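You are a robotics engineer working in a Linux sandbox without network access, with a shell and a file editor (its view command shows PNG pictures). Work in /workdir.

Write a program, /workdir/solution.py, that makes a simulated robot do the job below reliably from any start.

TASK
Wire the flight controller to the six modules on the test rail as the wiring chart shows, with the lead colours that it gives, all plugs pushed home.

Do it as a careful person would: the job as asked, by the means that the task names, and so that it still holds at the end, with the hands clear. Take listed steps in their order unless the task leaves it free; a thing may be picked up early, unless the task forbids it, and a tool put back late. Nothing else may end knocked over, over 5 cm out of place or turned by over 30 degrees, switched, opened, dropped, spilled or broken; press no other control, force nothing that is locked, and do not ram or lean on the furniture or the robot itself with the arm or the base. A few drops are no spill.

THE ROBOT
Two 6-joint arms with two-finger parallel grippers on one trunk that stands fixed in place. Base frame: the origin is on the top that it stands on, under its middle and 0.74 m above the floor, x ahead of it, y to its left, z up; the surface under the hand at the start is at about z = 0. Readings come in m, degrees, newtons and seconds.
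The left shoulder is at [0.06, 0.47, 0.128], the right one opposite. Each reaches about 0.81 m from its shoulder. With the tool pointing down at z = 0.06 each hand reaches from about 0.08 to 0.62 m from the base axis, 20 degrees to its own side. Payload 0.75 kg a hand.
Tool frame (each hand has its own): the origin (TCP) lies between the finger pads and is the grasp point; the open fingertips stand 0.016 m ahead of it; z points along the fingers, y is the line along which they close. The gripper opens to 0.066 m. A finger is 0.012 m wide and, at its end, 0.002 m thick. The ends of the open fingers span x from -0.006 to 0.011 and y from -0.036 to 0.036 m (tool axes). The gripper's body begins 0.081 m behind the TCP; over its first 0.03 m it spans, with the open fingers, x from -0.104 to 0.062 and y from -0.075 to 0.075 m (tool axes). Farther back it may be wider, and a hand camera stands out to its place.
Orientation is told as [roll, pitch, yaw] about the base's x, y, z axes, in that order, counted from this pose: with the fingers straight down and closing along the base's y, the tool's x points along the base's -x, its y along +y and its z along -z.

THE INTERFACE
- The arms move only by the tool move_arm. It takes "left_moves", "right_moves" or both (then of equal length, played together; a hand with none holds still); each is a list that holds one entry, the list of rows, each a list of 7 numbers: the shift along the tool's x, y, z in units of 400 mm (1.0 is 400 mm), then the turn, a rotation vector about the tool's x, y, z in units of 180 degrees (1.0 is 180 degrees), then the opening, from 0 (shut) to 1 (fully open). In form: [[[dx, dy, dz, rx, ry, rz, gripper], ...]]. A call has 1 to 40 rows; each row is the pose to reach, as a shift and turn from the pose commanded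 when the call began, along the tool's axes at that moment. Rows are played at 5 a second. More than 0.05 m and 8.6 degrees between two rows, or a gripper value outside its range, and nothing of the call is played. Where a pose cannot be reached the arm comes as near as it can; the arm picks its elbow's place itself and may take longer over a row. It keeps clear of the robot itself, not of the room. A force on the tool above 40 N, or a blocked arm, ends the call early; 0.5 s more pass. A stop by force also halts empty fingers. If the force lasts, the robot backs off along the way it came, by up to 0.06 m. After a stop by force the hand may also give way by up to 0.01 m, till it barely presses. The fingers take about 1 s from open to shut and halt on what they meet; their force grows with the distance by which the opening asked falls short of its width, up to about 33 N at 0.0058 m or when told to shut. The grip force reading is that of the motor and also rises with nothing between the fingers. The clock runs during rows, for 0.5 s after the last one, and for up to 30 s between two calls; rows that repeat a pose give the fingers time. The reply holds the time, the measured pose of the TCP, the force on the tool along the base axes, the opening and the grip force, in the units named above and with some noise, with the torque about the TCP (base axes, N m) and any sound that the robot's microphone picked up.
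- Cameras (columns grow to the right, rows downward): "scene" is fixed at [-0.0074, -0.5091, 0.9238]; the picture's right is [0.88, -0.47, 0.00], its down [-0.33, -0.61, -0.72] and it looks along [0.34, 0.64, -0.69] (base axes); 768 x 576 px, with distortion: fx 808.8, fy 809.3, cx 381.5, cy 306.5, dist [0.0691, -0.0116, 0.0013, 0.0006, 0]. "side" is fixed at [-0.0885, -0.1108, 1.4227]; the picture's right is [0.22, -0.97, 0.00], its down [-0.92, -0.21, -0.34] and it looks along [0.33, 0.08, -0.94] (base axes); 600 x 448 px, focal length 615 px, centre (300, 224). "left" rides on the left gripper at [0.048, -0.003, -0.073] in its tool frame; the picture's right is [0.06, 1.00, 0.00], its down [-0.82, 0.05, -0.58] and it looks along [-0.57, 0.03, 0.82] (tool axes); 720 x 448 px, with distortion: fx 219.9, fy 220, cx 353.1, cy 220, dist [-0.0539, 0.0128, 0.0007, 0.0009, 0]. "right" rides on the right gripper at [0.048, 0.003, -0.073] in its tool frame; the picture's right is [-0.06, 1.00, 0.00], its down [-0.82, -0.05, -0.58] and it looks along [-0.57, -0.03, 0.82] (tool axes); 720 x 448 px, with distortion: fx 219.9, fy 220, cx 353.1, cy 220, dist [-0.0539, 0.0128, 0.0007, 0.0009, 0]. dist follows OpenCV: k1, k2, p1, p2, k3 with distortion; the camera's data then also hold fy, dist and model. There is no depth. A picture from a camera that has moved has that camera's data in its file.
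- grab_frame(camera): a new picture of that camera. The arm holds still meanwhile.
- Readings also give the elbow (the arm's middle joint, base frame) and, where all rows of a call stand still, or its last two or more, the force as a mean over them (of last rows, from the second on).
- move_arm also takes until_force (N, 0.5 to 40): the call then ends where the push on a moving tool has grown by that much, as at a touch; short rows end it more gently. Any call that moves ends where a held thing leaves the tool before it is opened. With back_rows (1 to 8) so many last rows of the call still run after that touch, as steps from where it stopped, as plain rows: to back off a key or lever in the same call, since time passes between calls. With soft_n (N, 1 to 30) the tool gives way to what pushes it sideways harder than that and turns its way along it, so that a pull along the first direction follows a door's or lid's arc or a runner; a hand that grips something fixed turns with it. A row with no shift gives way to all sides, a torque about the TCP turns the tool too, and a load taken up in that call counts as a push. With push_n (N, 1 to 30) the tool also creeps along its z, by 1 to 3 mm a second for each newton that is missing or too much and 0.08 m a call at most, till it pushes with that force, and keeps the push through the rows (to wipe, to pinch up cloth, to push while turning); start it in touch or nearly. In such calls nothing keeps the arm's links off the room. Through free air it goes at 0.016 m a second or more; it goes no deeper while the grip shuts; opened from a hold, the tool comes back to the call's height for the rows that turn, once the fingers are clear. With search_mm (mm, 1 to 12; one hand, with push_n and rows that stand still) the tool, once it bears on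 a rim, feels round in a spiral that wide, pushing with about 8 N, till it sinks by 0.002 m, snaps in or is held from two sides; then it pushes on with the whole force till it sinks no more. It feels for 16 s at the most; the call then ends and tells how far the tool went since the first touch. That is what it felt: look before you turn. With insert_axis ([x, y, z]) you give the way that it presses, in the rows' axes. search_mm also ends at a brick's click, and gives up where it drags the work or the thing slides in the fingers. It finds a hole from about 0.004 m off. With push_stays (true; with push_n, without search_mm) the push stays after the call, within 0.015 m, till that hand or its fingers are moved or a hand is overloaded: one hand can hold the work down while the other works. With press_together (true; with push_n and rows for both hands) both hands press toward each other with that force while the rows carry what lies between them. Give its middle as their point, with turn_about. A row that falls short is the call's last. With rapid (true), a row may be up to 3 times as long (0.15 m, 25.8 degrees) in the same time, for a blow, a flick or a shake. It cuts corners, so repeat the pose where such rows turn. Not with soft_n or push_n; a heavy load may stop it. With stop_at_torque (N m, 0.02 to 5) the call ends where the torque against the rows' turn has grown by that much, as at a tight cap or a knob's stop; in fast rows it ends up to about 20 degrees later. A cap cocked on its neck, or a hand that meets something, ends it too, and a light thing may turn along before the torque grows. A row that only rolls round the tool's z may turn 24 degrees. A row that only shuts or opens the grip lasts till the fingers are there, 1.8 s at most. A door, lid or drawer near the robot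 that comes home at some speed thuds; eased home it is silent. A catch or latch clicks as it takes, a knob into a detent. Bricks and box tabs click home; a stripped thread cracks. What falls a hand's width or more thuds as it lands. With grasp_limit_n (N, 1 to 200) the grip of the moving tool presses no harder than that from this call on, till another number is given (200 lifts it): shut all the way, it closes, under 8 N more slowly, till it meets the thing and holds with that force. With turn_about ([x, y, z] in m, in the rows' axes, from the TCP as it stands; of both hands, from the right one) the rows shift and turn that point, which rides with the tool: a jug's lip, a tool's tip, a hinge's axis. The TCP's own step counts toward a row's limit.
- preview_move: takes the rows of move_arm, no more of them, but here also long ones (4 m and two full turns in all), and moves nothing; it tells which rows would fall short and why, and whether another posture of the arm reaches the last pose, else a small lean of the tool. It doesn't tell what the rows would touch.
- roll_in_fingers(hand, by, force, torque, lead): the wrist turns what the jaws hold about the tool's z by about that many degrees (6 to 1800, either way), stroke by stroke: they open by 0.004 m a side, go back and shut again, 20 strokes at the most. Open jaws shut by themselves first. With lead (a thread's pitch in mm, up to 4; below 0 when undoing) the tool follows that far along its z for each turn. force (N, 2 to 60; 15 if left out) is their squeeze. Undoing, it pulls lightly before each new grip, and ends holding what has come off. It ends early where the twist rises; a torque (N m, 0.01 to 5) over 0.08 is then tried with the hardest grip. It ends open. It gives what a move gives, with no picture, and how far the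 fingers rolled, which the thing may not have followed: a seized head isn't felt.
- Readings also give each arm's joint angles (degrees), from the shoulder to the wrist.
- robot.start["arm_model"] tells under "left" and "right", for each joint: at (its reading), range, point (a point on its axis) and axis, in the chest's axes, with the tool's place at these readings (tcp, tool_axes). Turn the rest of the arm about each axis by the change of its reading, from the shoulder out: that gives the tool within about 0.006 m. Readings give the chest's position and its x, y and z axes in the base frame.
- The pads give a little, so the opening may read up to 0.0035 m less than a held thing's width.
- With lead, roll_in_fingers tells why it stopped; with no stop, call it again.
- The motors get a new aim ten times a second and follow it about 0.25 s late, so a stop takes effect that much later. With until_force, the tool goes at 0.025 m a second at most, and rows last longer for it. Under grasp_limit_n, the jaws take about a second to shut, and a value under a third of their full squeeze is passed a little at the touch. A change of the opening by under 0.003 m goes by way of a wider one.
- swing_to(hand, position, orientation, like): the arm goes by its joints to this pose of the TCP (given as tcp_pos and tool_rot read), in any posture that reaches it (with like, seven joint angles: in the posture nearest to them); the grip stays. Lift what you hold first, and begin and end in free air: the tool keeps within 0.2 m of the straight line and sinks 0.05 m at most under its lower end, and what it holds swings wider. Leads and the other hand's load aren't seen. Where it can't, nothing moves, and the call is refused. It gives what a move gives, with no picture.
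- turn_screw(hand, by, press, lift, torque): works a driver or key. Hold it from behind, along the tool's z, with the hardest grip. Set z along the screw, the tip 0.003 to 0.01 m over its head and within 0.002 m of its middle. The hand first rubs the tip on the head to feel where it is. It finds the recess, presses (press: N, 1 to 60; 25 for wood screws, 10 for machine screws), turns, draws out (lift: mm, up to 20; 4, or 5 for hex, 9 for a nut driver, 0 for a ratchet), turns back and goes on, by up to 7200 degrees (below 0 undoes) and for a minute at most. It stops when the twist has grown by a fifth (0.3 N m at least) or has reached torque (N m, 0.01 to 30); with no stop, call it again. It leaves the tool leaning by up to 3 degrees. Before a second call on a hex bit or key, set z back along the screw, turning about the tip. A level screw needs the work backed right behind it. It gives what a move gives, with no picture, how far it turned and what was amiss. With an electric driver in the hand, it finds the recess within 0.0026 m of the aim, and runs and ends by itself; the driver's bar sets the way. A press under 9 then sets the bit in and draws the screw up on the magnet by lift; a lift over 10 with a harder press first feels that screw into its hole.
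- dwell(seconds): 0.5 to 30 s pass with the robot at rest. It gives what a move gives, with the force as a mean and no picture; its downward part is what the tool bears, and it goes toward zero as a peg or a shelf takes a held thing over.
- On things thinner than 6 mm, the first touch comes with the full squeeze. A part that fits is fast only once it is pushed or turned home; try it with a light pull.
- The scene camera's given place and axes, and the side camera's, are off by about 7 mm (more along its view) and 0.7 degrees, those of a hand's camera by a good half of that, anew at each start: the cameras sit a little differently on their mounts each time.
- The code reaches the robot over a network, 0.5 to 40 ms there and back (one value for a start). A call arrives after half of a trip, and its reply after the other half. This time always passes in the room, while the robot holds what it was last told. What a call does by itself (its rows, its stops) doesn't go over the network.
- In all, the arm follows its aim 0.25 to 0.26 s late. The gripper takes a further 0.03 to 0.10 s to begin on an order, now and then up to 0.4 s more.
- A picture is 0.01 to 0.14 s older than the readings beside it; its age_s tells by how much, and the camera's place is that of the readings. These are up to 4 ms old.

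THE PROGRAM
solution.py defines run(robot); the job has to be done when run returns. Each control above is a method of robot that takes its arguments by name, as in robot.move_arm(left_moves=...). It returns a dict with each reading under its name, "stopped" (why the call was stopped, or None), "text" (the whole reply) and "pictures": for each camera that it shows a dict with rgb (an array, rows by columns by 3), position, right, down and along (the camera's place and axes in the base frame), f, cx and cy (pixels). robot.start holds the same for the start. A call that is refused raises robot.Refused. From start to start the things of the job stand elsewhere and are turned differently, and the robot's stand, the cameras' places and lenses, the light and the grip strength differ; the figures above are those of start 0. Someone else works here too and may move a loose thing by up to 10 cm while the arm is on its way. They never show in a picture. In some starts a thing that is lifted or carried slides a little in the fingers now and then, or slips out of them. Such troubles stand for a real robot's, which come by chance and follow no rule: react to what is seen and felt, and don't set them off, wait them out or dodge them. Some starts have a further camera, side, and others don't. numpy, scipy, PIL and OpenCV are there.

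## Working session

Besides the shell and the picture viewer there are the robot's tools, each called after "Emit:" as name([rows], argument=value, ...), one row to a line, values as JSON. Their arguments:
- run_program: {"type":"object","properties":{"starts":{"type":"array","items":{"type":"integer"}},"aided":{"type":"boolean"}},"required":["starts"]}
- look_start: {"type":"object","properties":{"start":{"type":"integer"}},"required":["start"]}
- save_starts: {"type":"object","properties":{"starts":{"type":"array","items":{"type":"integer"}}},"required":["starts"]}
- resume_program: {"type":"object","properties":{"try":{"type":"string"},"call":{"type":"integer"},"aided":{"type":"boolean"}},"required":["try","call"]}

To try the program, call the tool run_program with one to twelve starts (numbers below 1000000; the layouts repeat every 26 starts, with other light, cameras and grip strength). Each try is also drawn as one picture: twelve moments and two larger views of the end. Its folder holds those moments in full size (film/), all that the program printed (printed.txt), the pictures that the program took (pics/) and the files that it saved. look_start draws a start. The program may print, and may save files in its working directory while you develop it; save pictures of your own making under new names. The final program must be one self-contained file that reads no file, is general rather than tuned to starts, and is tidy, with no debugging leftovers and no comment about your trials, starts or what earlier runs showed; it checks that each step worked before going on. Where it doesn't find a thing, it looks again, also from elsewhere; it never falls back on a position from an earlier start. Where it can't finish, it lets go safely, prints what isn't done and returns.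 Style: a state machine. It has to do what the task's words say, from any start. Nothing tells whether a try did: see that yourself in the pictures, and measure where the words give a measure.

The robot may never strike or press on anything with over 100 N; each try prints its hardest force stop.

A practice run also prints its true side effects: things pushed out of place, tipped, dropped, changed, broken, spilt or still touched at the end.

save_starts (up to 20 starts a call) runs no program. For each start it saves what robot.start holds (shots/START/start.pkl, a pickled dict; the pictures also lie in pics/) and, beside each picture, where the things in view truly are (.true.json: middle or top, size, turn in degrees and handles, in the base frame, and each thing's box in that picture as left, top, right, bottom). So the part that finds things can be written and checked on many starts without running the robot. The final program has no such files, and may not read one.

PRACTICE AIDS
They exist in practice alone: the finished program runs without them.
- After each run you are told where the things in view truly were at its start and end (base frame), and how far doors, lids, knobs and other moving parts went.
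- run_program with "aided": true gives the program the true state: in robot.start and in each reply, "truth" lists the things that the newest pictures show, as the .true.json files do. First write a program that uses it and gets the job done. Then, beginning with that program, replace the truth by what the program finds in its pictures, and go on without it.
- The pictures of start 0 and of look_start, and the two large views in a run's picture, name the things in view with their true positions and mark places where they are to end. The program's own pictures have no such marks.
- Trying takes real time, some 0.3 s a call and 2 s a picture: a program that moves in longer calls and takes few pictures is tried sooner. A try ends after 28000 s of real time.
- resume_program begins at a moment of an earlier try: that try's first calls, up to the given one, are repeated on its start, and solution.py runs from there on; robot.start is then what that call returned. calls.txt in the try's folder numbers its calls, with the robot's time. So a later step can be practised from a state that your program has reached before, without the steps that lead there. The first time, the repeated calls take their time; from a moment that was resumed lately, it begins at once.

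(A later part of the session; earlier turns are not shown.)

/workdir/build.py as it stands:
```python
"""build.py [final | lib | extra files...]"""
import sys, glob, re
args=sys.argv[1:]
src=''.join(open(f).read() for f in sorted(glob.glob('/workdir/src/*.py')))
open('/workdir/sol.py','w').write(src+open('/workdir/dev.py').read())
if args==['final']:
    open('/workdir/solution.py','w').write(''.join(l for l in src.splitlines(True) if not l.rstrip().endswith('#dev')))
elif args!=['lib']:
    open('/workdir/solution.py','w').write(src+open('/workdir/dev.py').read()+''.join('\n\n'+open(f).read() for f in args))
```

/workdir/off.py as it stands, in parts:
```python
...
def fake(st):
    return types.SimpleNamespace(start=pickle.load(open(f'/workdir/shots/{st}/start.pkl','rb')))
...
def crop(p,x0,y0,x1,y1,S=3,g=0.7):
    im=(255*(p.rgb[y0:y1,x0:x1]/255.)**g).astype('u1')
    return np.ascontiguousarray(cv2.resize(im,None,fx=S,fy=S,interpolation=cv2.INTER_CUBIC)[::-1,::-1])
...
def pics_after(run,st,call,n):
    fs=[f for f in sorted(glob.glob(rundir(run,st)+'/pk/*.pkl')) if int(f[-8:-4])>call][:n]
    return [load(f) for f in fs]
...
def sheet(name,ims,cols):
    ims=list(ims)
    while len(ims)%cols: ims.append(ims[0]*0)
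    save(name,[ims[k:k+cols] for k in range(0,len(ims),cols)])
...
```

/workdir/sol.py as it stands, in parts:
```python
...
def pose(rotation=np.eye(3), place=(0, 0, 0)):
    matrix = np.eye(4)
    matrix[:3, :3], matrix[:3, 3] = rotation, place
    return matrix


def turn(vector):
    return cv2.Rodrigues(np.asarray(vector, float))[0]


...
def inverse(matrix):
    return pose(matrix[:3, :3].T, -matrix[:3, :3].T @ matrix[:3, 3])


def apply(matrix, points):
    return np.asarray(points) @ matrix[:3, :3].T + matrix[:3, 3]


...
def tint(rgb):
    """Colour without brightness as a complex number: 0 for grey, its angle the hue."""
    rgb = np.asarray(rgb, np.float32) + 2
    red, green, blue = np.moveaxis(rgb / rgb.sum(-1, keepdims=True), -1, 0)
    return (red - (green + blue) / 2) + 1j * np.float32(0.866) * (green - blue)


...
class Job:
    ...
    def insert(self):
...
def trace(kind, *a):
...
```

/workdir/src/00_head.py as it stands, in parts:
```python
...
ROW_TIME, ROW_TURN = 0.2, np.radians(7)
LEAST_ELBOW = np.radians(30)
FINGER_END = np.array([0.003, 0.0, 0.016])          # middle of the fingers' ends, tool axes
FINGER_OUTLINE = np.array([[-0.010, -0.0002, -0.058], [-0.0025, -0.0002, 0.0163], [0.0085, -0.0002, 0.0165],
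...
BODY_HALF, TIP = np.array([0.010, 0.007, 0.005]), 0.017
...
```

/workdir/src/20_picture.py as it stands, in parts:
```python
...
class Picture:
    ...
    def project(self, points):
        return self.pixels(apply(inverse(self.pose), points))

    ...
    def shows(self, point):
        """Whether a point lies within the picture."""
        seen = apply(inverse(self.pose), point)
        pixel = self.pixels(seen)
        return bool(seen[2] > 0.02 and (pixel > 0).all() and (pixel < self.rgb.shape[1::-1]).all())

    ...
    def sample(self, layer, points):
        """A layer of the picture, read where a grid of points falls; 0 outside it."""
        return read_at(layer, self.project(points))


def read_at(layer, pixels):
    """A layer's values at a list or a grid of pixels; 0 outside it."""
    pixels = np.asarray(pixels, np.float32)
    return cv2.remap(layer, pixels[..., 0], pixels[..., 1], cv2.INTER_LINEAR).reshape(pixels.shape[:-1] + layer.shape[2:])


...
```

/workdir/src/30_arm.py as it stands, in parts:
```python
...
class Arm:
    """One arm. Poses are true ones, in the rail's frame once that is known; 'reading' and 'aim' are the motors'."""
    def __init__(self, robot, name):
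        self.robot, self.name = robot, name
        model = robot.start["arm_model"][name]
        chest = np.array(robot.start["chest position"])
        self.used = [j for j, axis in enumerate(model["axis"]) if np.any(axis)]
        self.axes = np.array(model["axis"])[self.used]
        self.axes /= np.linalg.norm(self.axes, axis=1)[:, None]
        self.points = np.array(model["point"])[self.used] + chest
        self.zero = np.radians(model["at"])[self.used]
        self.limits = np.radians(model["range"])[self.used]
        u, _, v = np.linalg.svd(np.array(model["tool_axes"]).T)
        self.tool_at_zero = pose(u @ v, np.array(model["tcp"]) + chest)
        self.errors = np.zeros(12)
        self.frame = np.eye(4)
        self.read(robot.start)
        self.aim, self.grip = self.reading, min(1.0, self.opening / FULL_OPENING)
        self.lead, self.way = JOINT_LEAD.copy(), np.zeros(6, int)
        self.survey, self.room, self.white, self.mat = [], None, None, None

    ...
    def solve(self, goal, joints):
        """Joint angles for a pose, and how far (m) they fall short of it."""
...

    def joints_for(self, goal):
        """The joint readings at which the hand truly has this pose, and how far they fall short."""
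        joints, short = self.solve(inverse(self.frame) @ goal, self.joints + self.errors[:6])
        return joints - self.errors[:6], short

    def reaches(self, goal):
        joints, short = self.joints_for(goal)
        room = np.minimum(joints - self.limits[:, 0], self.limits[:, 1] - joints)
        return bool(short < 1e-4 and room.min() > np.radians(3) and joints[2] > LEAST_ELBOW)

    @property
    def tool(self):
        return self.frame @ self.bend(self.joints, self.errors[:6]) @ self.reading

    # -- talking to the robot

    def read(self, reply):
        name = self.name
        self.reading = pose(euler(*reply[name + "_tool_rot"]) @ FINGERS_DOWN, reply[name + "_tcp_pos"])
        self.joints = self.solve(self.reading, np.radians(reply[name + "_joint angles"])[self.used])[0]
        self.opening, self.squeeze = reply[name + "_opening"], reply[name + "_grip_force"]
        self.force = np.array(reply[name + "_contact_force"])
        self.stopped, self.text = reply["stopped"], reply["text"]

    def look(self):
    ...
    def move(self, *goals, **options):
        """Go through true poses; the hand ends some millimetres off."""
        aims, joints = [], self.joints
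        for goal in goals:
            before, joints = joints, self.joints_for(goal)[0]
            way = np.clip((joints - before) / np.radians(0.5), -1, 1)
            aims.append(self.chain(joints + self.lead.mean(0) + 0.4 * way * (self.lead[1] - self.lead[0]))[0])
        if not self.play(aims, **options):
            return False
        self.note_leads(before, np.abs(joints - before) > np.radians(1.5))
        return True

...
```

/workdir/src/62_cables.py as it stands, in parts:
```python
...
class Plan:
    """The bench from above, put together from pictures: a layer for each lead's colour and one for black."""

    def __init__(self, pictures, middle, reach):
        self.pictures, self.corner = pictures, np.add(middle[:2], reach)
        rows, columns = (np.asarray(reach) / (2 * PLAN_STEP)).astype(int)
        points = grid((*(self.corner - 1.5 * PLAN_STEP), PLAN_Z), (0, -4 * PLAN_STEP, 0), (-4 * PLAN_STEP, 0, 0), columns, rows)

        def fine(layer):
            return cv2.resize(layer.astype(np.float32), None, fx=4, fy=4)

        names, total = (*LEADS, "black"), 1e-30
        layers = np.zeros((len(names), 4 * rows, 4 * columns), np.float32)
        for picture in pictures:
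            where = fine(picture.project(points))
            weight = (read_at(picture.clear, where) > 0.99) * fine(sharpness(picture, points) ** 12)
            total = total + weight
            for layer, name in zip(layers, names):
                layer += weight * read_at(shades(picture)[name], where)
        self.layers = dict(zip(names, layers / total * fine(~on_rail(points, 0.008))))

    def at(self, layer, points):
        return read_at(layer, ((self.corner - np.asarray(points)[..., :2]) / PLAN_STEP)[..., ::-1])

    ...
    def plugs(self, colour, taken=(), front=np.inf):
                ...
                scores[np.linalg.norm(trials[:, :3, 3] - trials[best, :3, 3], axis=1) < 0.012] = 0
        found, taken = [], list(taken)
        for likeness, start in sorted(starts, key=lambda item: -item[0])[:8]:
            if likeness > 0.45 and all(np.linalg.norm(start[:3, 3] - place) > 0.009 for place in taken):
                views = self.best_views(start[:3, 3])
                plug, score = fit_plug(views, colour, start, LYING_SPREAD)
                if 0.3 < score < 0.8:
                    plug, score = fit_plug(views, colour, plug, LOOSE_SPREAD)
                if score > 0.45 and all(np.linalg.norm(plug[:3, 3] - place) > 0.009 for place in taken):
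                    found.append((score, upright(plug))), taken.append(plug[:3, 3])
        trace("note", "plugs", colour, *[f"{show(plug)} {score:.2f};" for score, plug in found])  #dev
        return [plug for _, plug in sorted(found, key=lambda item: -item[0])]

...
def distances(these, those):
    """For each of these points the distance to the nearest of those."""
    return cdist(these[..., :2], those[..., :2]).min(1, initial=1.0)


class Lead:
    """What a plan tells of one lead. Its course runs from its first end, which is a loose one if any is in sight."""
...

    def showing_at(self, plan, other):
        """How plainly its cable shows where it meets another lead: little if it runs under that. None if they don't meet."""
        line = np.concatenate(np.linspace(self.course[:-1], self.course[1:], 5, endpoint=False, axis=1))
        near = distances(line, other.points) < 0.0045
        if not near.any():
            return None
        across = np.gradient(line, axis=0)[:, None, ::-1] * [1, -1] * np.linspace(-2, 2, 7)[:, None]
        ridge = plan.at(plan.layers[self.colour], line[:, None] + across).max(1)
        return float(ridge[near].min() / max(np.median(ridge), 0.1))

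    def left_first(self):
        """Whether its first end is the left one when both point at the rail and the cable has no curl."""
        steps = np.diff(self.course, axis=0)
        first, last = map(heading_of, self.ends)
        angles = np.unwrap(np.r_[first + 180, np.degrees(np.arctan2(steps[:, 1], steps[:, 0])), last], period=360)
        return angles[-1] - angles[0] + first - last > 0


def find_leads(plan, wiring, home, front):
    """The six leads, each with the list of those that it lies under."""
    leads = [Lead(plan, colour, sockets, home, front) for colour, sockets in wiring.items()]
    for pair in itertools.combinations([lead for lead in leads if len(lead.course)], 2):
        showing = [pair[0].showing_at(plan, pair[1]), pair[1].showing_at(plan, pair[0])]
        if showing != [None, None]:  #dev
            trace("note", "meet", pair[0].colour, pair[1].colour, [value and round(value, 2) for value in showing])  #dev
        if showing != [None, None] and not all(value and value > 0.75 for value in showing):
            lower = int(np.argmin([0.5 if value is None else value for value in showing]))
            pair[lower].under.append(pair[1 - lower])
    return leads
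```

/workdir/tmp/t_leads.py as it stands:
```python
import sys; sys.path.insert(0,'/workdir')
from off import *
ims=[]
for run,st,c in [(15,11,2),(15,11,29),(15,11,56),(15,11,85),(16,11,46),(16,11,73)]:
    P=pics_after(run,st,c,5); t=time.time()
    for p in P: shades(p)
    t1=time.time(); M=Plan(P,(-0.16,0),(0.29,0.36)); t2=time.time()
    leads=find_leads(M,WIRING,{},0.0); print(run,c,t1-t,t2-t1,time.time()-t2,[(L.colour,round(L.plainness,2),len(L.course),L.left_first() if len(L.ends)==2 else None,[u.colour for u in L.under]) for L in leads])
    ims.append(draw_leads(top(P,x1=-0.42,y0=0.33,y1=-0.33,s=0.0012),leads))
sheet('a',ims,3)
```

View /workdir/tmp/a.png

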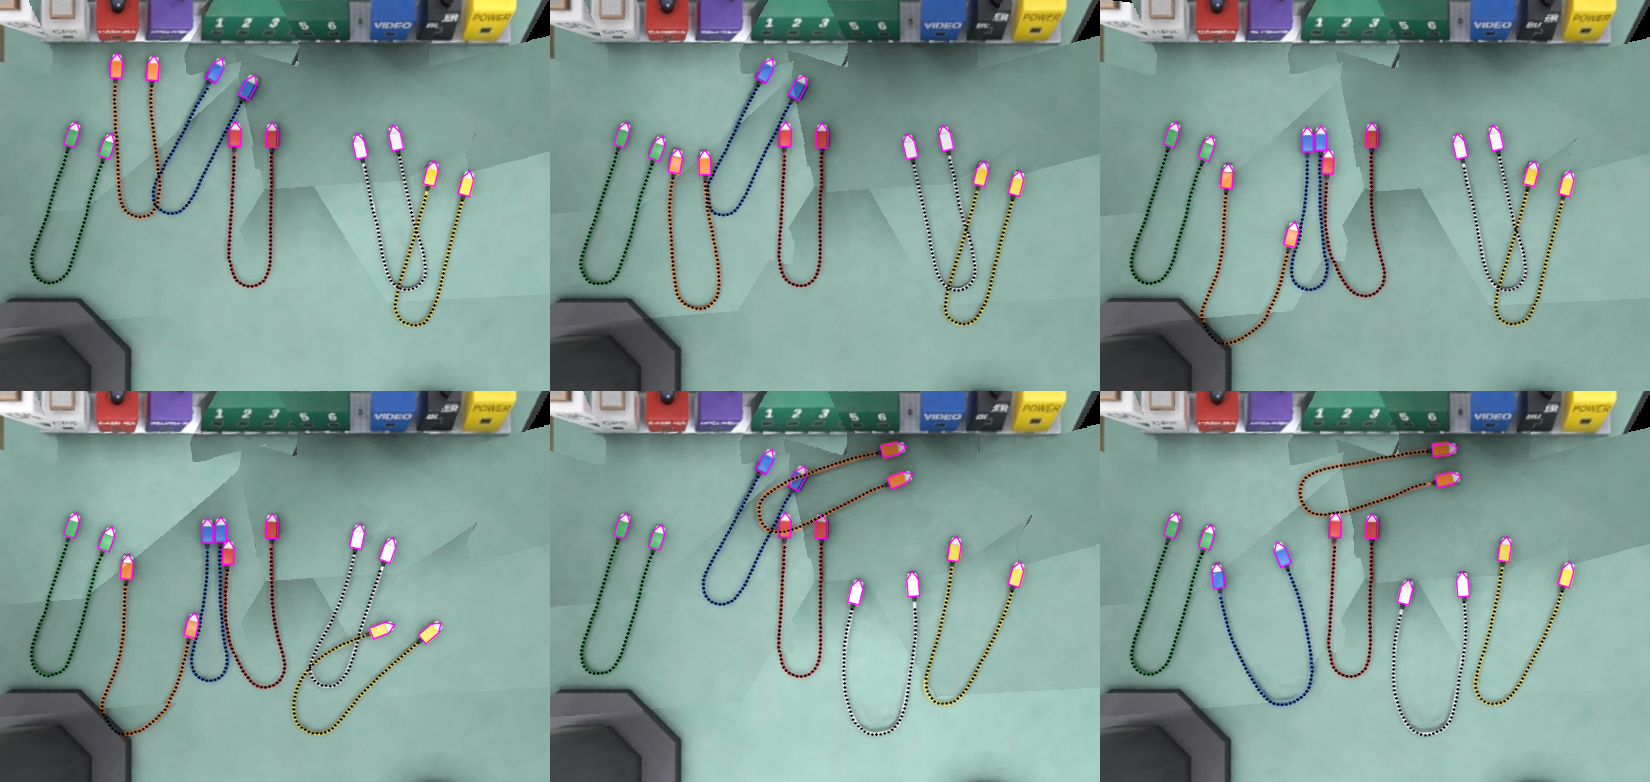

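```bash
cd /workdir && python3 - <<'E'
s=open('src/62_cables.py').read()
a=s.index('    def showing_at'); b=s.index('    def left_first')
s=s[:a]+s[b:]
s=s[:s.index('def find_leads')]+'''def upper_of(plan, one, other):
    """Of two leads that cross, the one whose colour shows where they do. None if they don't."""
    lines = [np.concatenate(np.linspace(lead.course[:-1], lead.course[1:], 10, endpoint=False, axis=1)) for lead in (one, other)]
    crossings = [line[distances(line, across) < 0.001] for line, across in (lines, lines[::-1])]
    for line, lead in zip(lines, (other, one)):
        for plug in lead.plugs:
            inside = np.abs(apply(inverse(plug), np.c_[line, np.full(len(line), plug[2, 3])])[:, :2]) < BODY_HALF[:2] - 0.002
            crossings.append(line[inside.all(1)])
    crossings = np.concatenate(crossings)
    if not len(crossings):
        return None
    shown = tint(plan.at(plan.rgb, crossings))
    unlike = [np.abs(shown - tint(np.median(plan.at(plan.rgb, line), 0))).mean() for line in lines]
    trace("note", "cross", one.colour, other.colour, np.round(unlike, 2))  #dev
    return one if unlike[0] < unlike[1] else other


def find_leads(plan, wiring, home, front):
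    """The six leads, each with the list of those that lie on it."""
    leads = [Lead(plan, colour, sockets, home, front) for colour, sockets in wiring.items()]
    for one, other in itertools.combinations([lead for lead in leads if len(lead.course)], 2):
        upper = upper_of(plan, one, other) if one.open or other.open else None
        if upper:
            (other if upper is one else one).under.append(upper)
    return leads
'''
s=s.replace('''a layer for each lead's colour and one for black."""''','''in colour, and as a layer for each lead's paint and for black."""''')
s=s.replace('''        layers = np.zeros((len(names), 4 * rows, 4 * columns), np.float32)
''','''        layers, rgb = np.zeros((len(names), 4 * rows, 4 * columns), np.float32), 0
''')
s=s.replace('''            total = total + weight
''','''            total, rgb = total + weight, rgb + weight[..., None] * read_at(picture.rgb, where)
''')
s=s.replace('''        self.layers = dict(zip(names,''','''        self.rgb = rgb / total[..., None]
        self.layers = dict(zip(names,''')
s=s.replace("if score > 0.45 and all(","if score > 0.55 and all(")
open('src/62_cables.py','w').write(s)

s=open('src/30_arm.py').read()
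s=s.replace('''        self.errors = np.zeros(12)
''','''        self.wrist = apply(inverse(self.tool_at_zero), self.points[4])
        self.length = np.linalg.norm(self.points[[2, 4]] - self.points[[1, 2]], axis=1).sum()
        self.errors = np.zeros(12)
''')
a=s.index('    def joints_for'); b=s.index('    @property')
s=s[:a]+'''    def joints_for(self, goal, start=None):
        """The joint readings at which the hand truly has this pose, and how far they fall short."""
        joints, short = self.solve(inverse(self.frame) @ goal, (self.joints if start is None else start) + self.errors[:6])
        return joints - self.errors[:6], short

    def stretch(self, goal):
        """The share of its length that the arm needs for a pose."""
        return np.linalg.norm(apply(goal, self.wrist) - self.shoulder) / self.length

    def reaches(self, *goals):
        """Whether the hand can go through these poses, one after the other."""
        joints = self.joints
        for goal in goals:
            if self.stretch(goal) > MOST_STRETCH:
                return False
            joints, short = self.joints_for(goal, joints)
            if short > 1e-4 or np.minimum(joints - self.limits[:, 0], self.limits[:, 1] - joints).min() < np.radians(3):
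                return False
        return True

    def leaned(self, goal):
        """A pose in free air, its fingers leaned outward as far as the arm's length asks."""
        axis = np.cross(goal[:3, 3] - self.shoulder, (0, 0, 1))
        trials = [pose(turn(axis / np.linalg.norm(axis) * angle) @ goal[:3, :3], goal[:3, 3]) for angle in np.radians(range(0, 41, 5))]
        return next((trial for trial in trials if self.stretch(trial) < EASY_STRETCH), trials[-1])

    @property
    def shoulder(self):
        return apply(self.frame, self.points[1])

'''+s[b:]
s=s.replace("before, joints = joints, self.joints_for(goal)[0]\n            way = np.clip","before, joints = joints, self.joints_for(goal, joints)[0]\n            way = np.clip")
s=s.replace('''        self.stopped, self.text = reply["stopped"], reply["text"]
''','''        self.stopped, self.text = reply["stopped"], reply["text"]
''')
open('src/30_arm.py','w').write(s)
s=open('src/00_head.py').read()
s=s.replace("LEAST_ELBOW = np.radians(30)\n","EASY_STRETCH, MOST_STRETCH = 0.92, 0.965\n")
open('src/00_head.py','w').write(s)
E
python3 build.py lib; python3 tmp/t_leads.py | grep "^cross"; python3 -c "
from off import *
a=Arm(fake(0),'left'); print(a.length,a.wrist)"
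```

```text
cross white yellow [0.15 0.09]
cross blue orange [0.48 0.06]
cross white yellow [0.14 0.1 ]
cross white yellow [0.15 0.08]
cross white yellow [0.12 0.12]
cross red orange [0.13 0.09]
cross blue orange [0.39 0.16]
0.6058919930778965 [-0.00010258 -0.00000207 -0.19971304]
```

```bash
cd /workdir && cat > tmp/t2.py <<'E'
import sys; sys.path.insert(0,'/workdir')
from off import *
P=pics_after(15,11,2,5); ims=[]
for p in P:
    for q in [(-0.226,-0.169,0.004),(-0.294,-0.149,0.004),(-0.175,0.143,0.004)]:
        q=np.array(q)
        if p.shows(q) and p.sample(p.clear,q[None])>0.9:
            c=p.project(q).round().astype(int)
            if c[1]>20 and c[0]>20 and c[0]<700: ims.append(crop(p,c[0]-20,c[1]-20,c[0]+20,c[1]+20,8,1))
sheet('a',ims,4)
E
python3 tmp/t2.py
```

```text
(no output)
```

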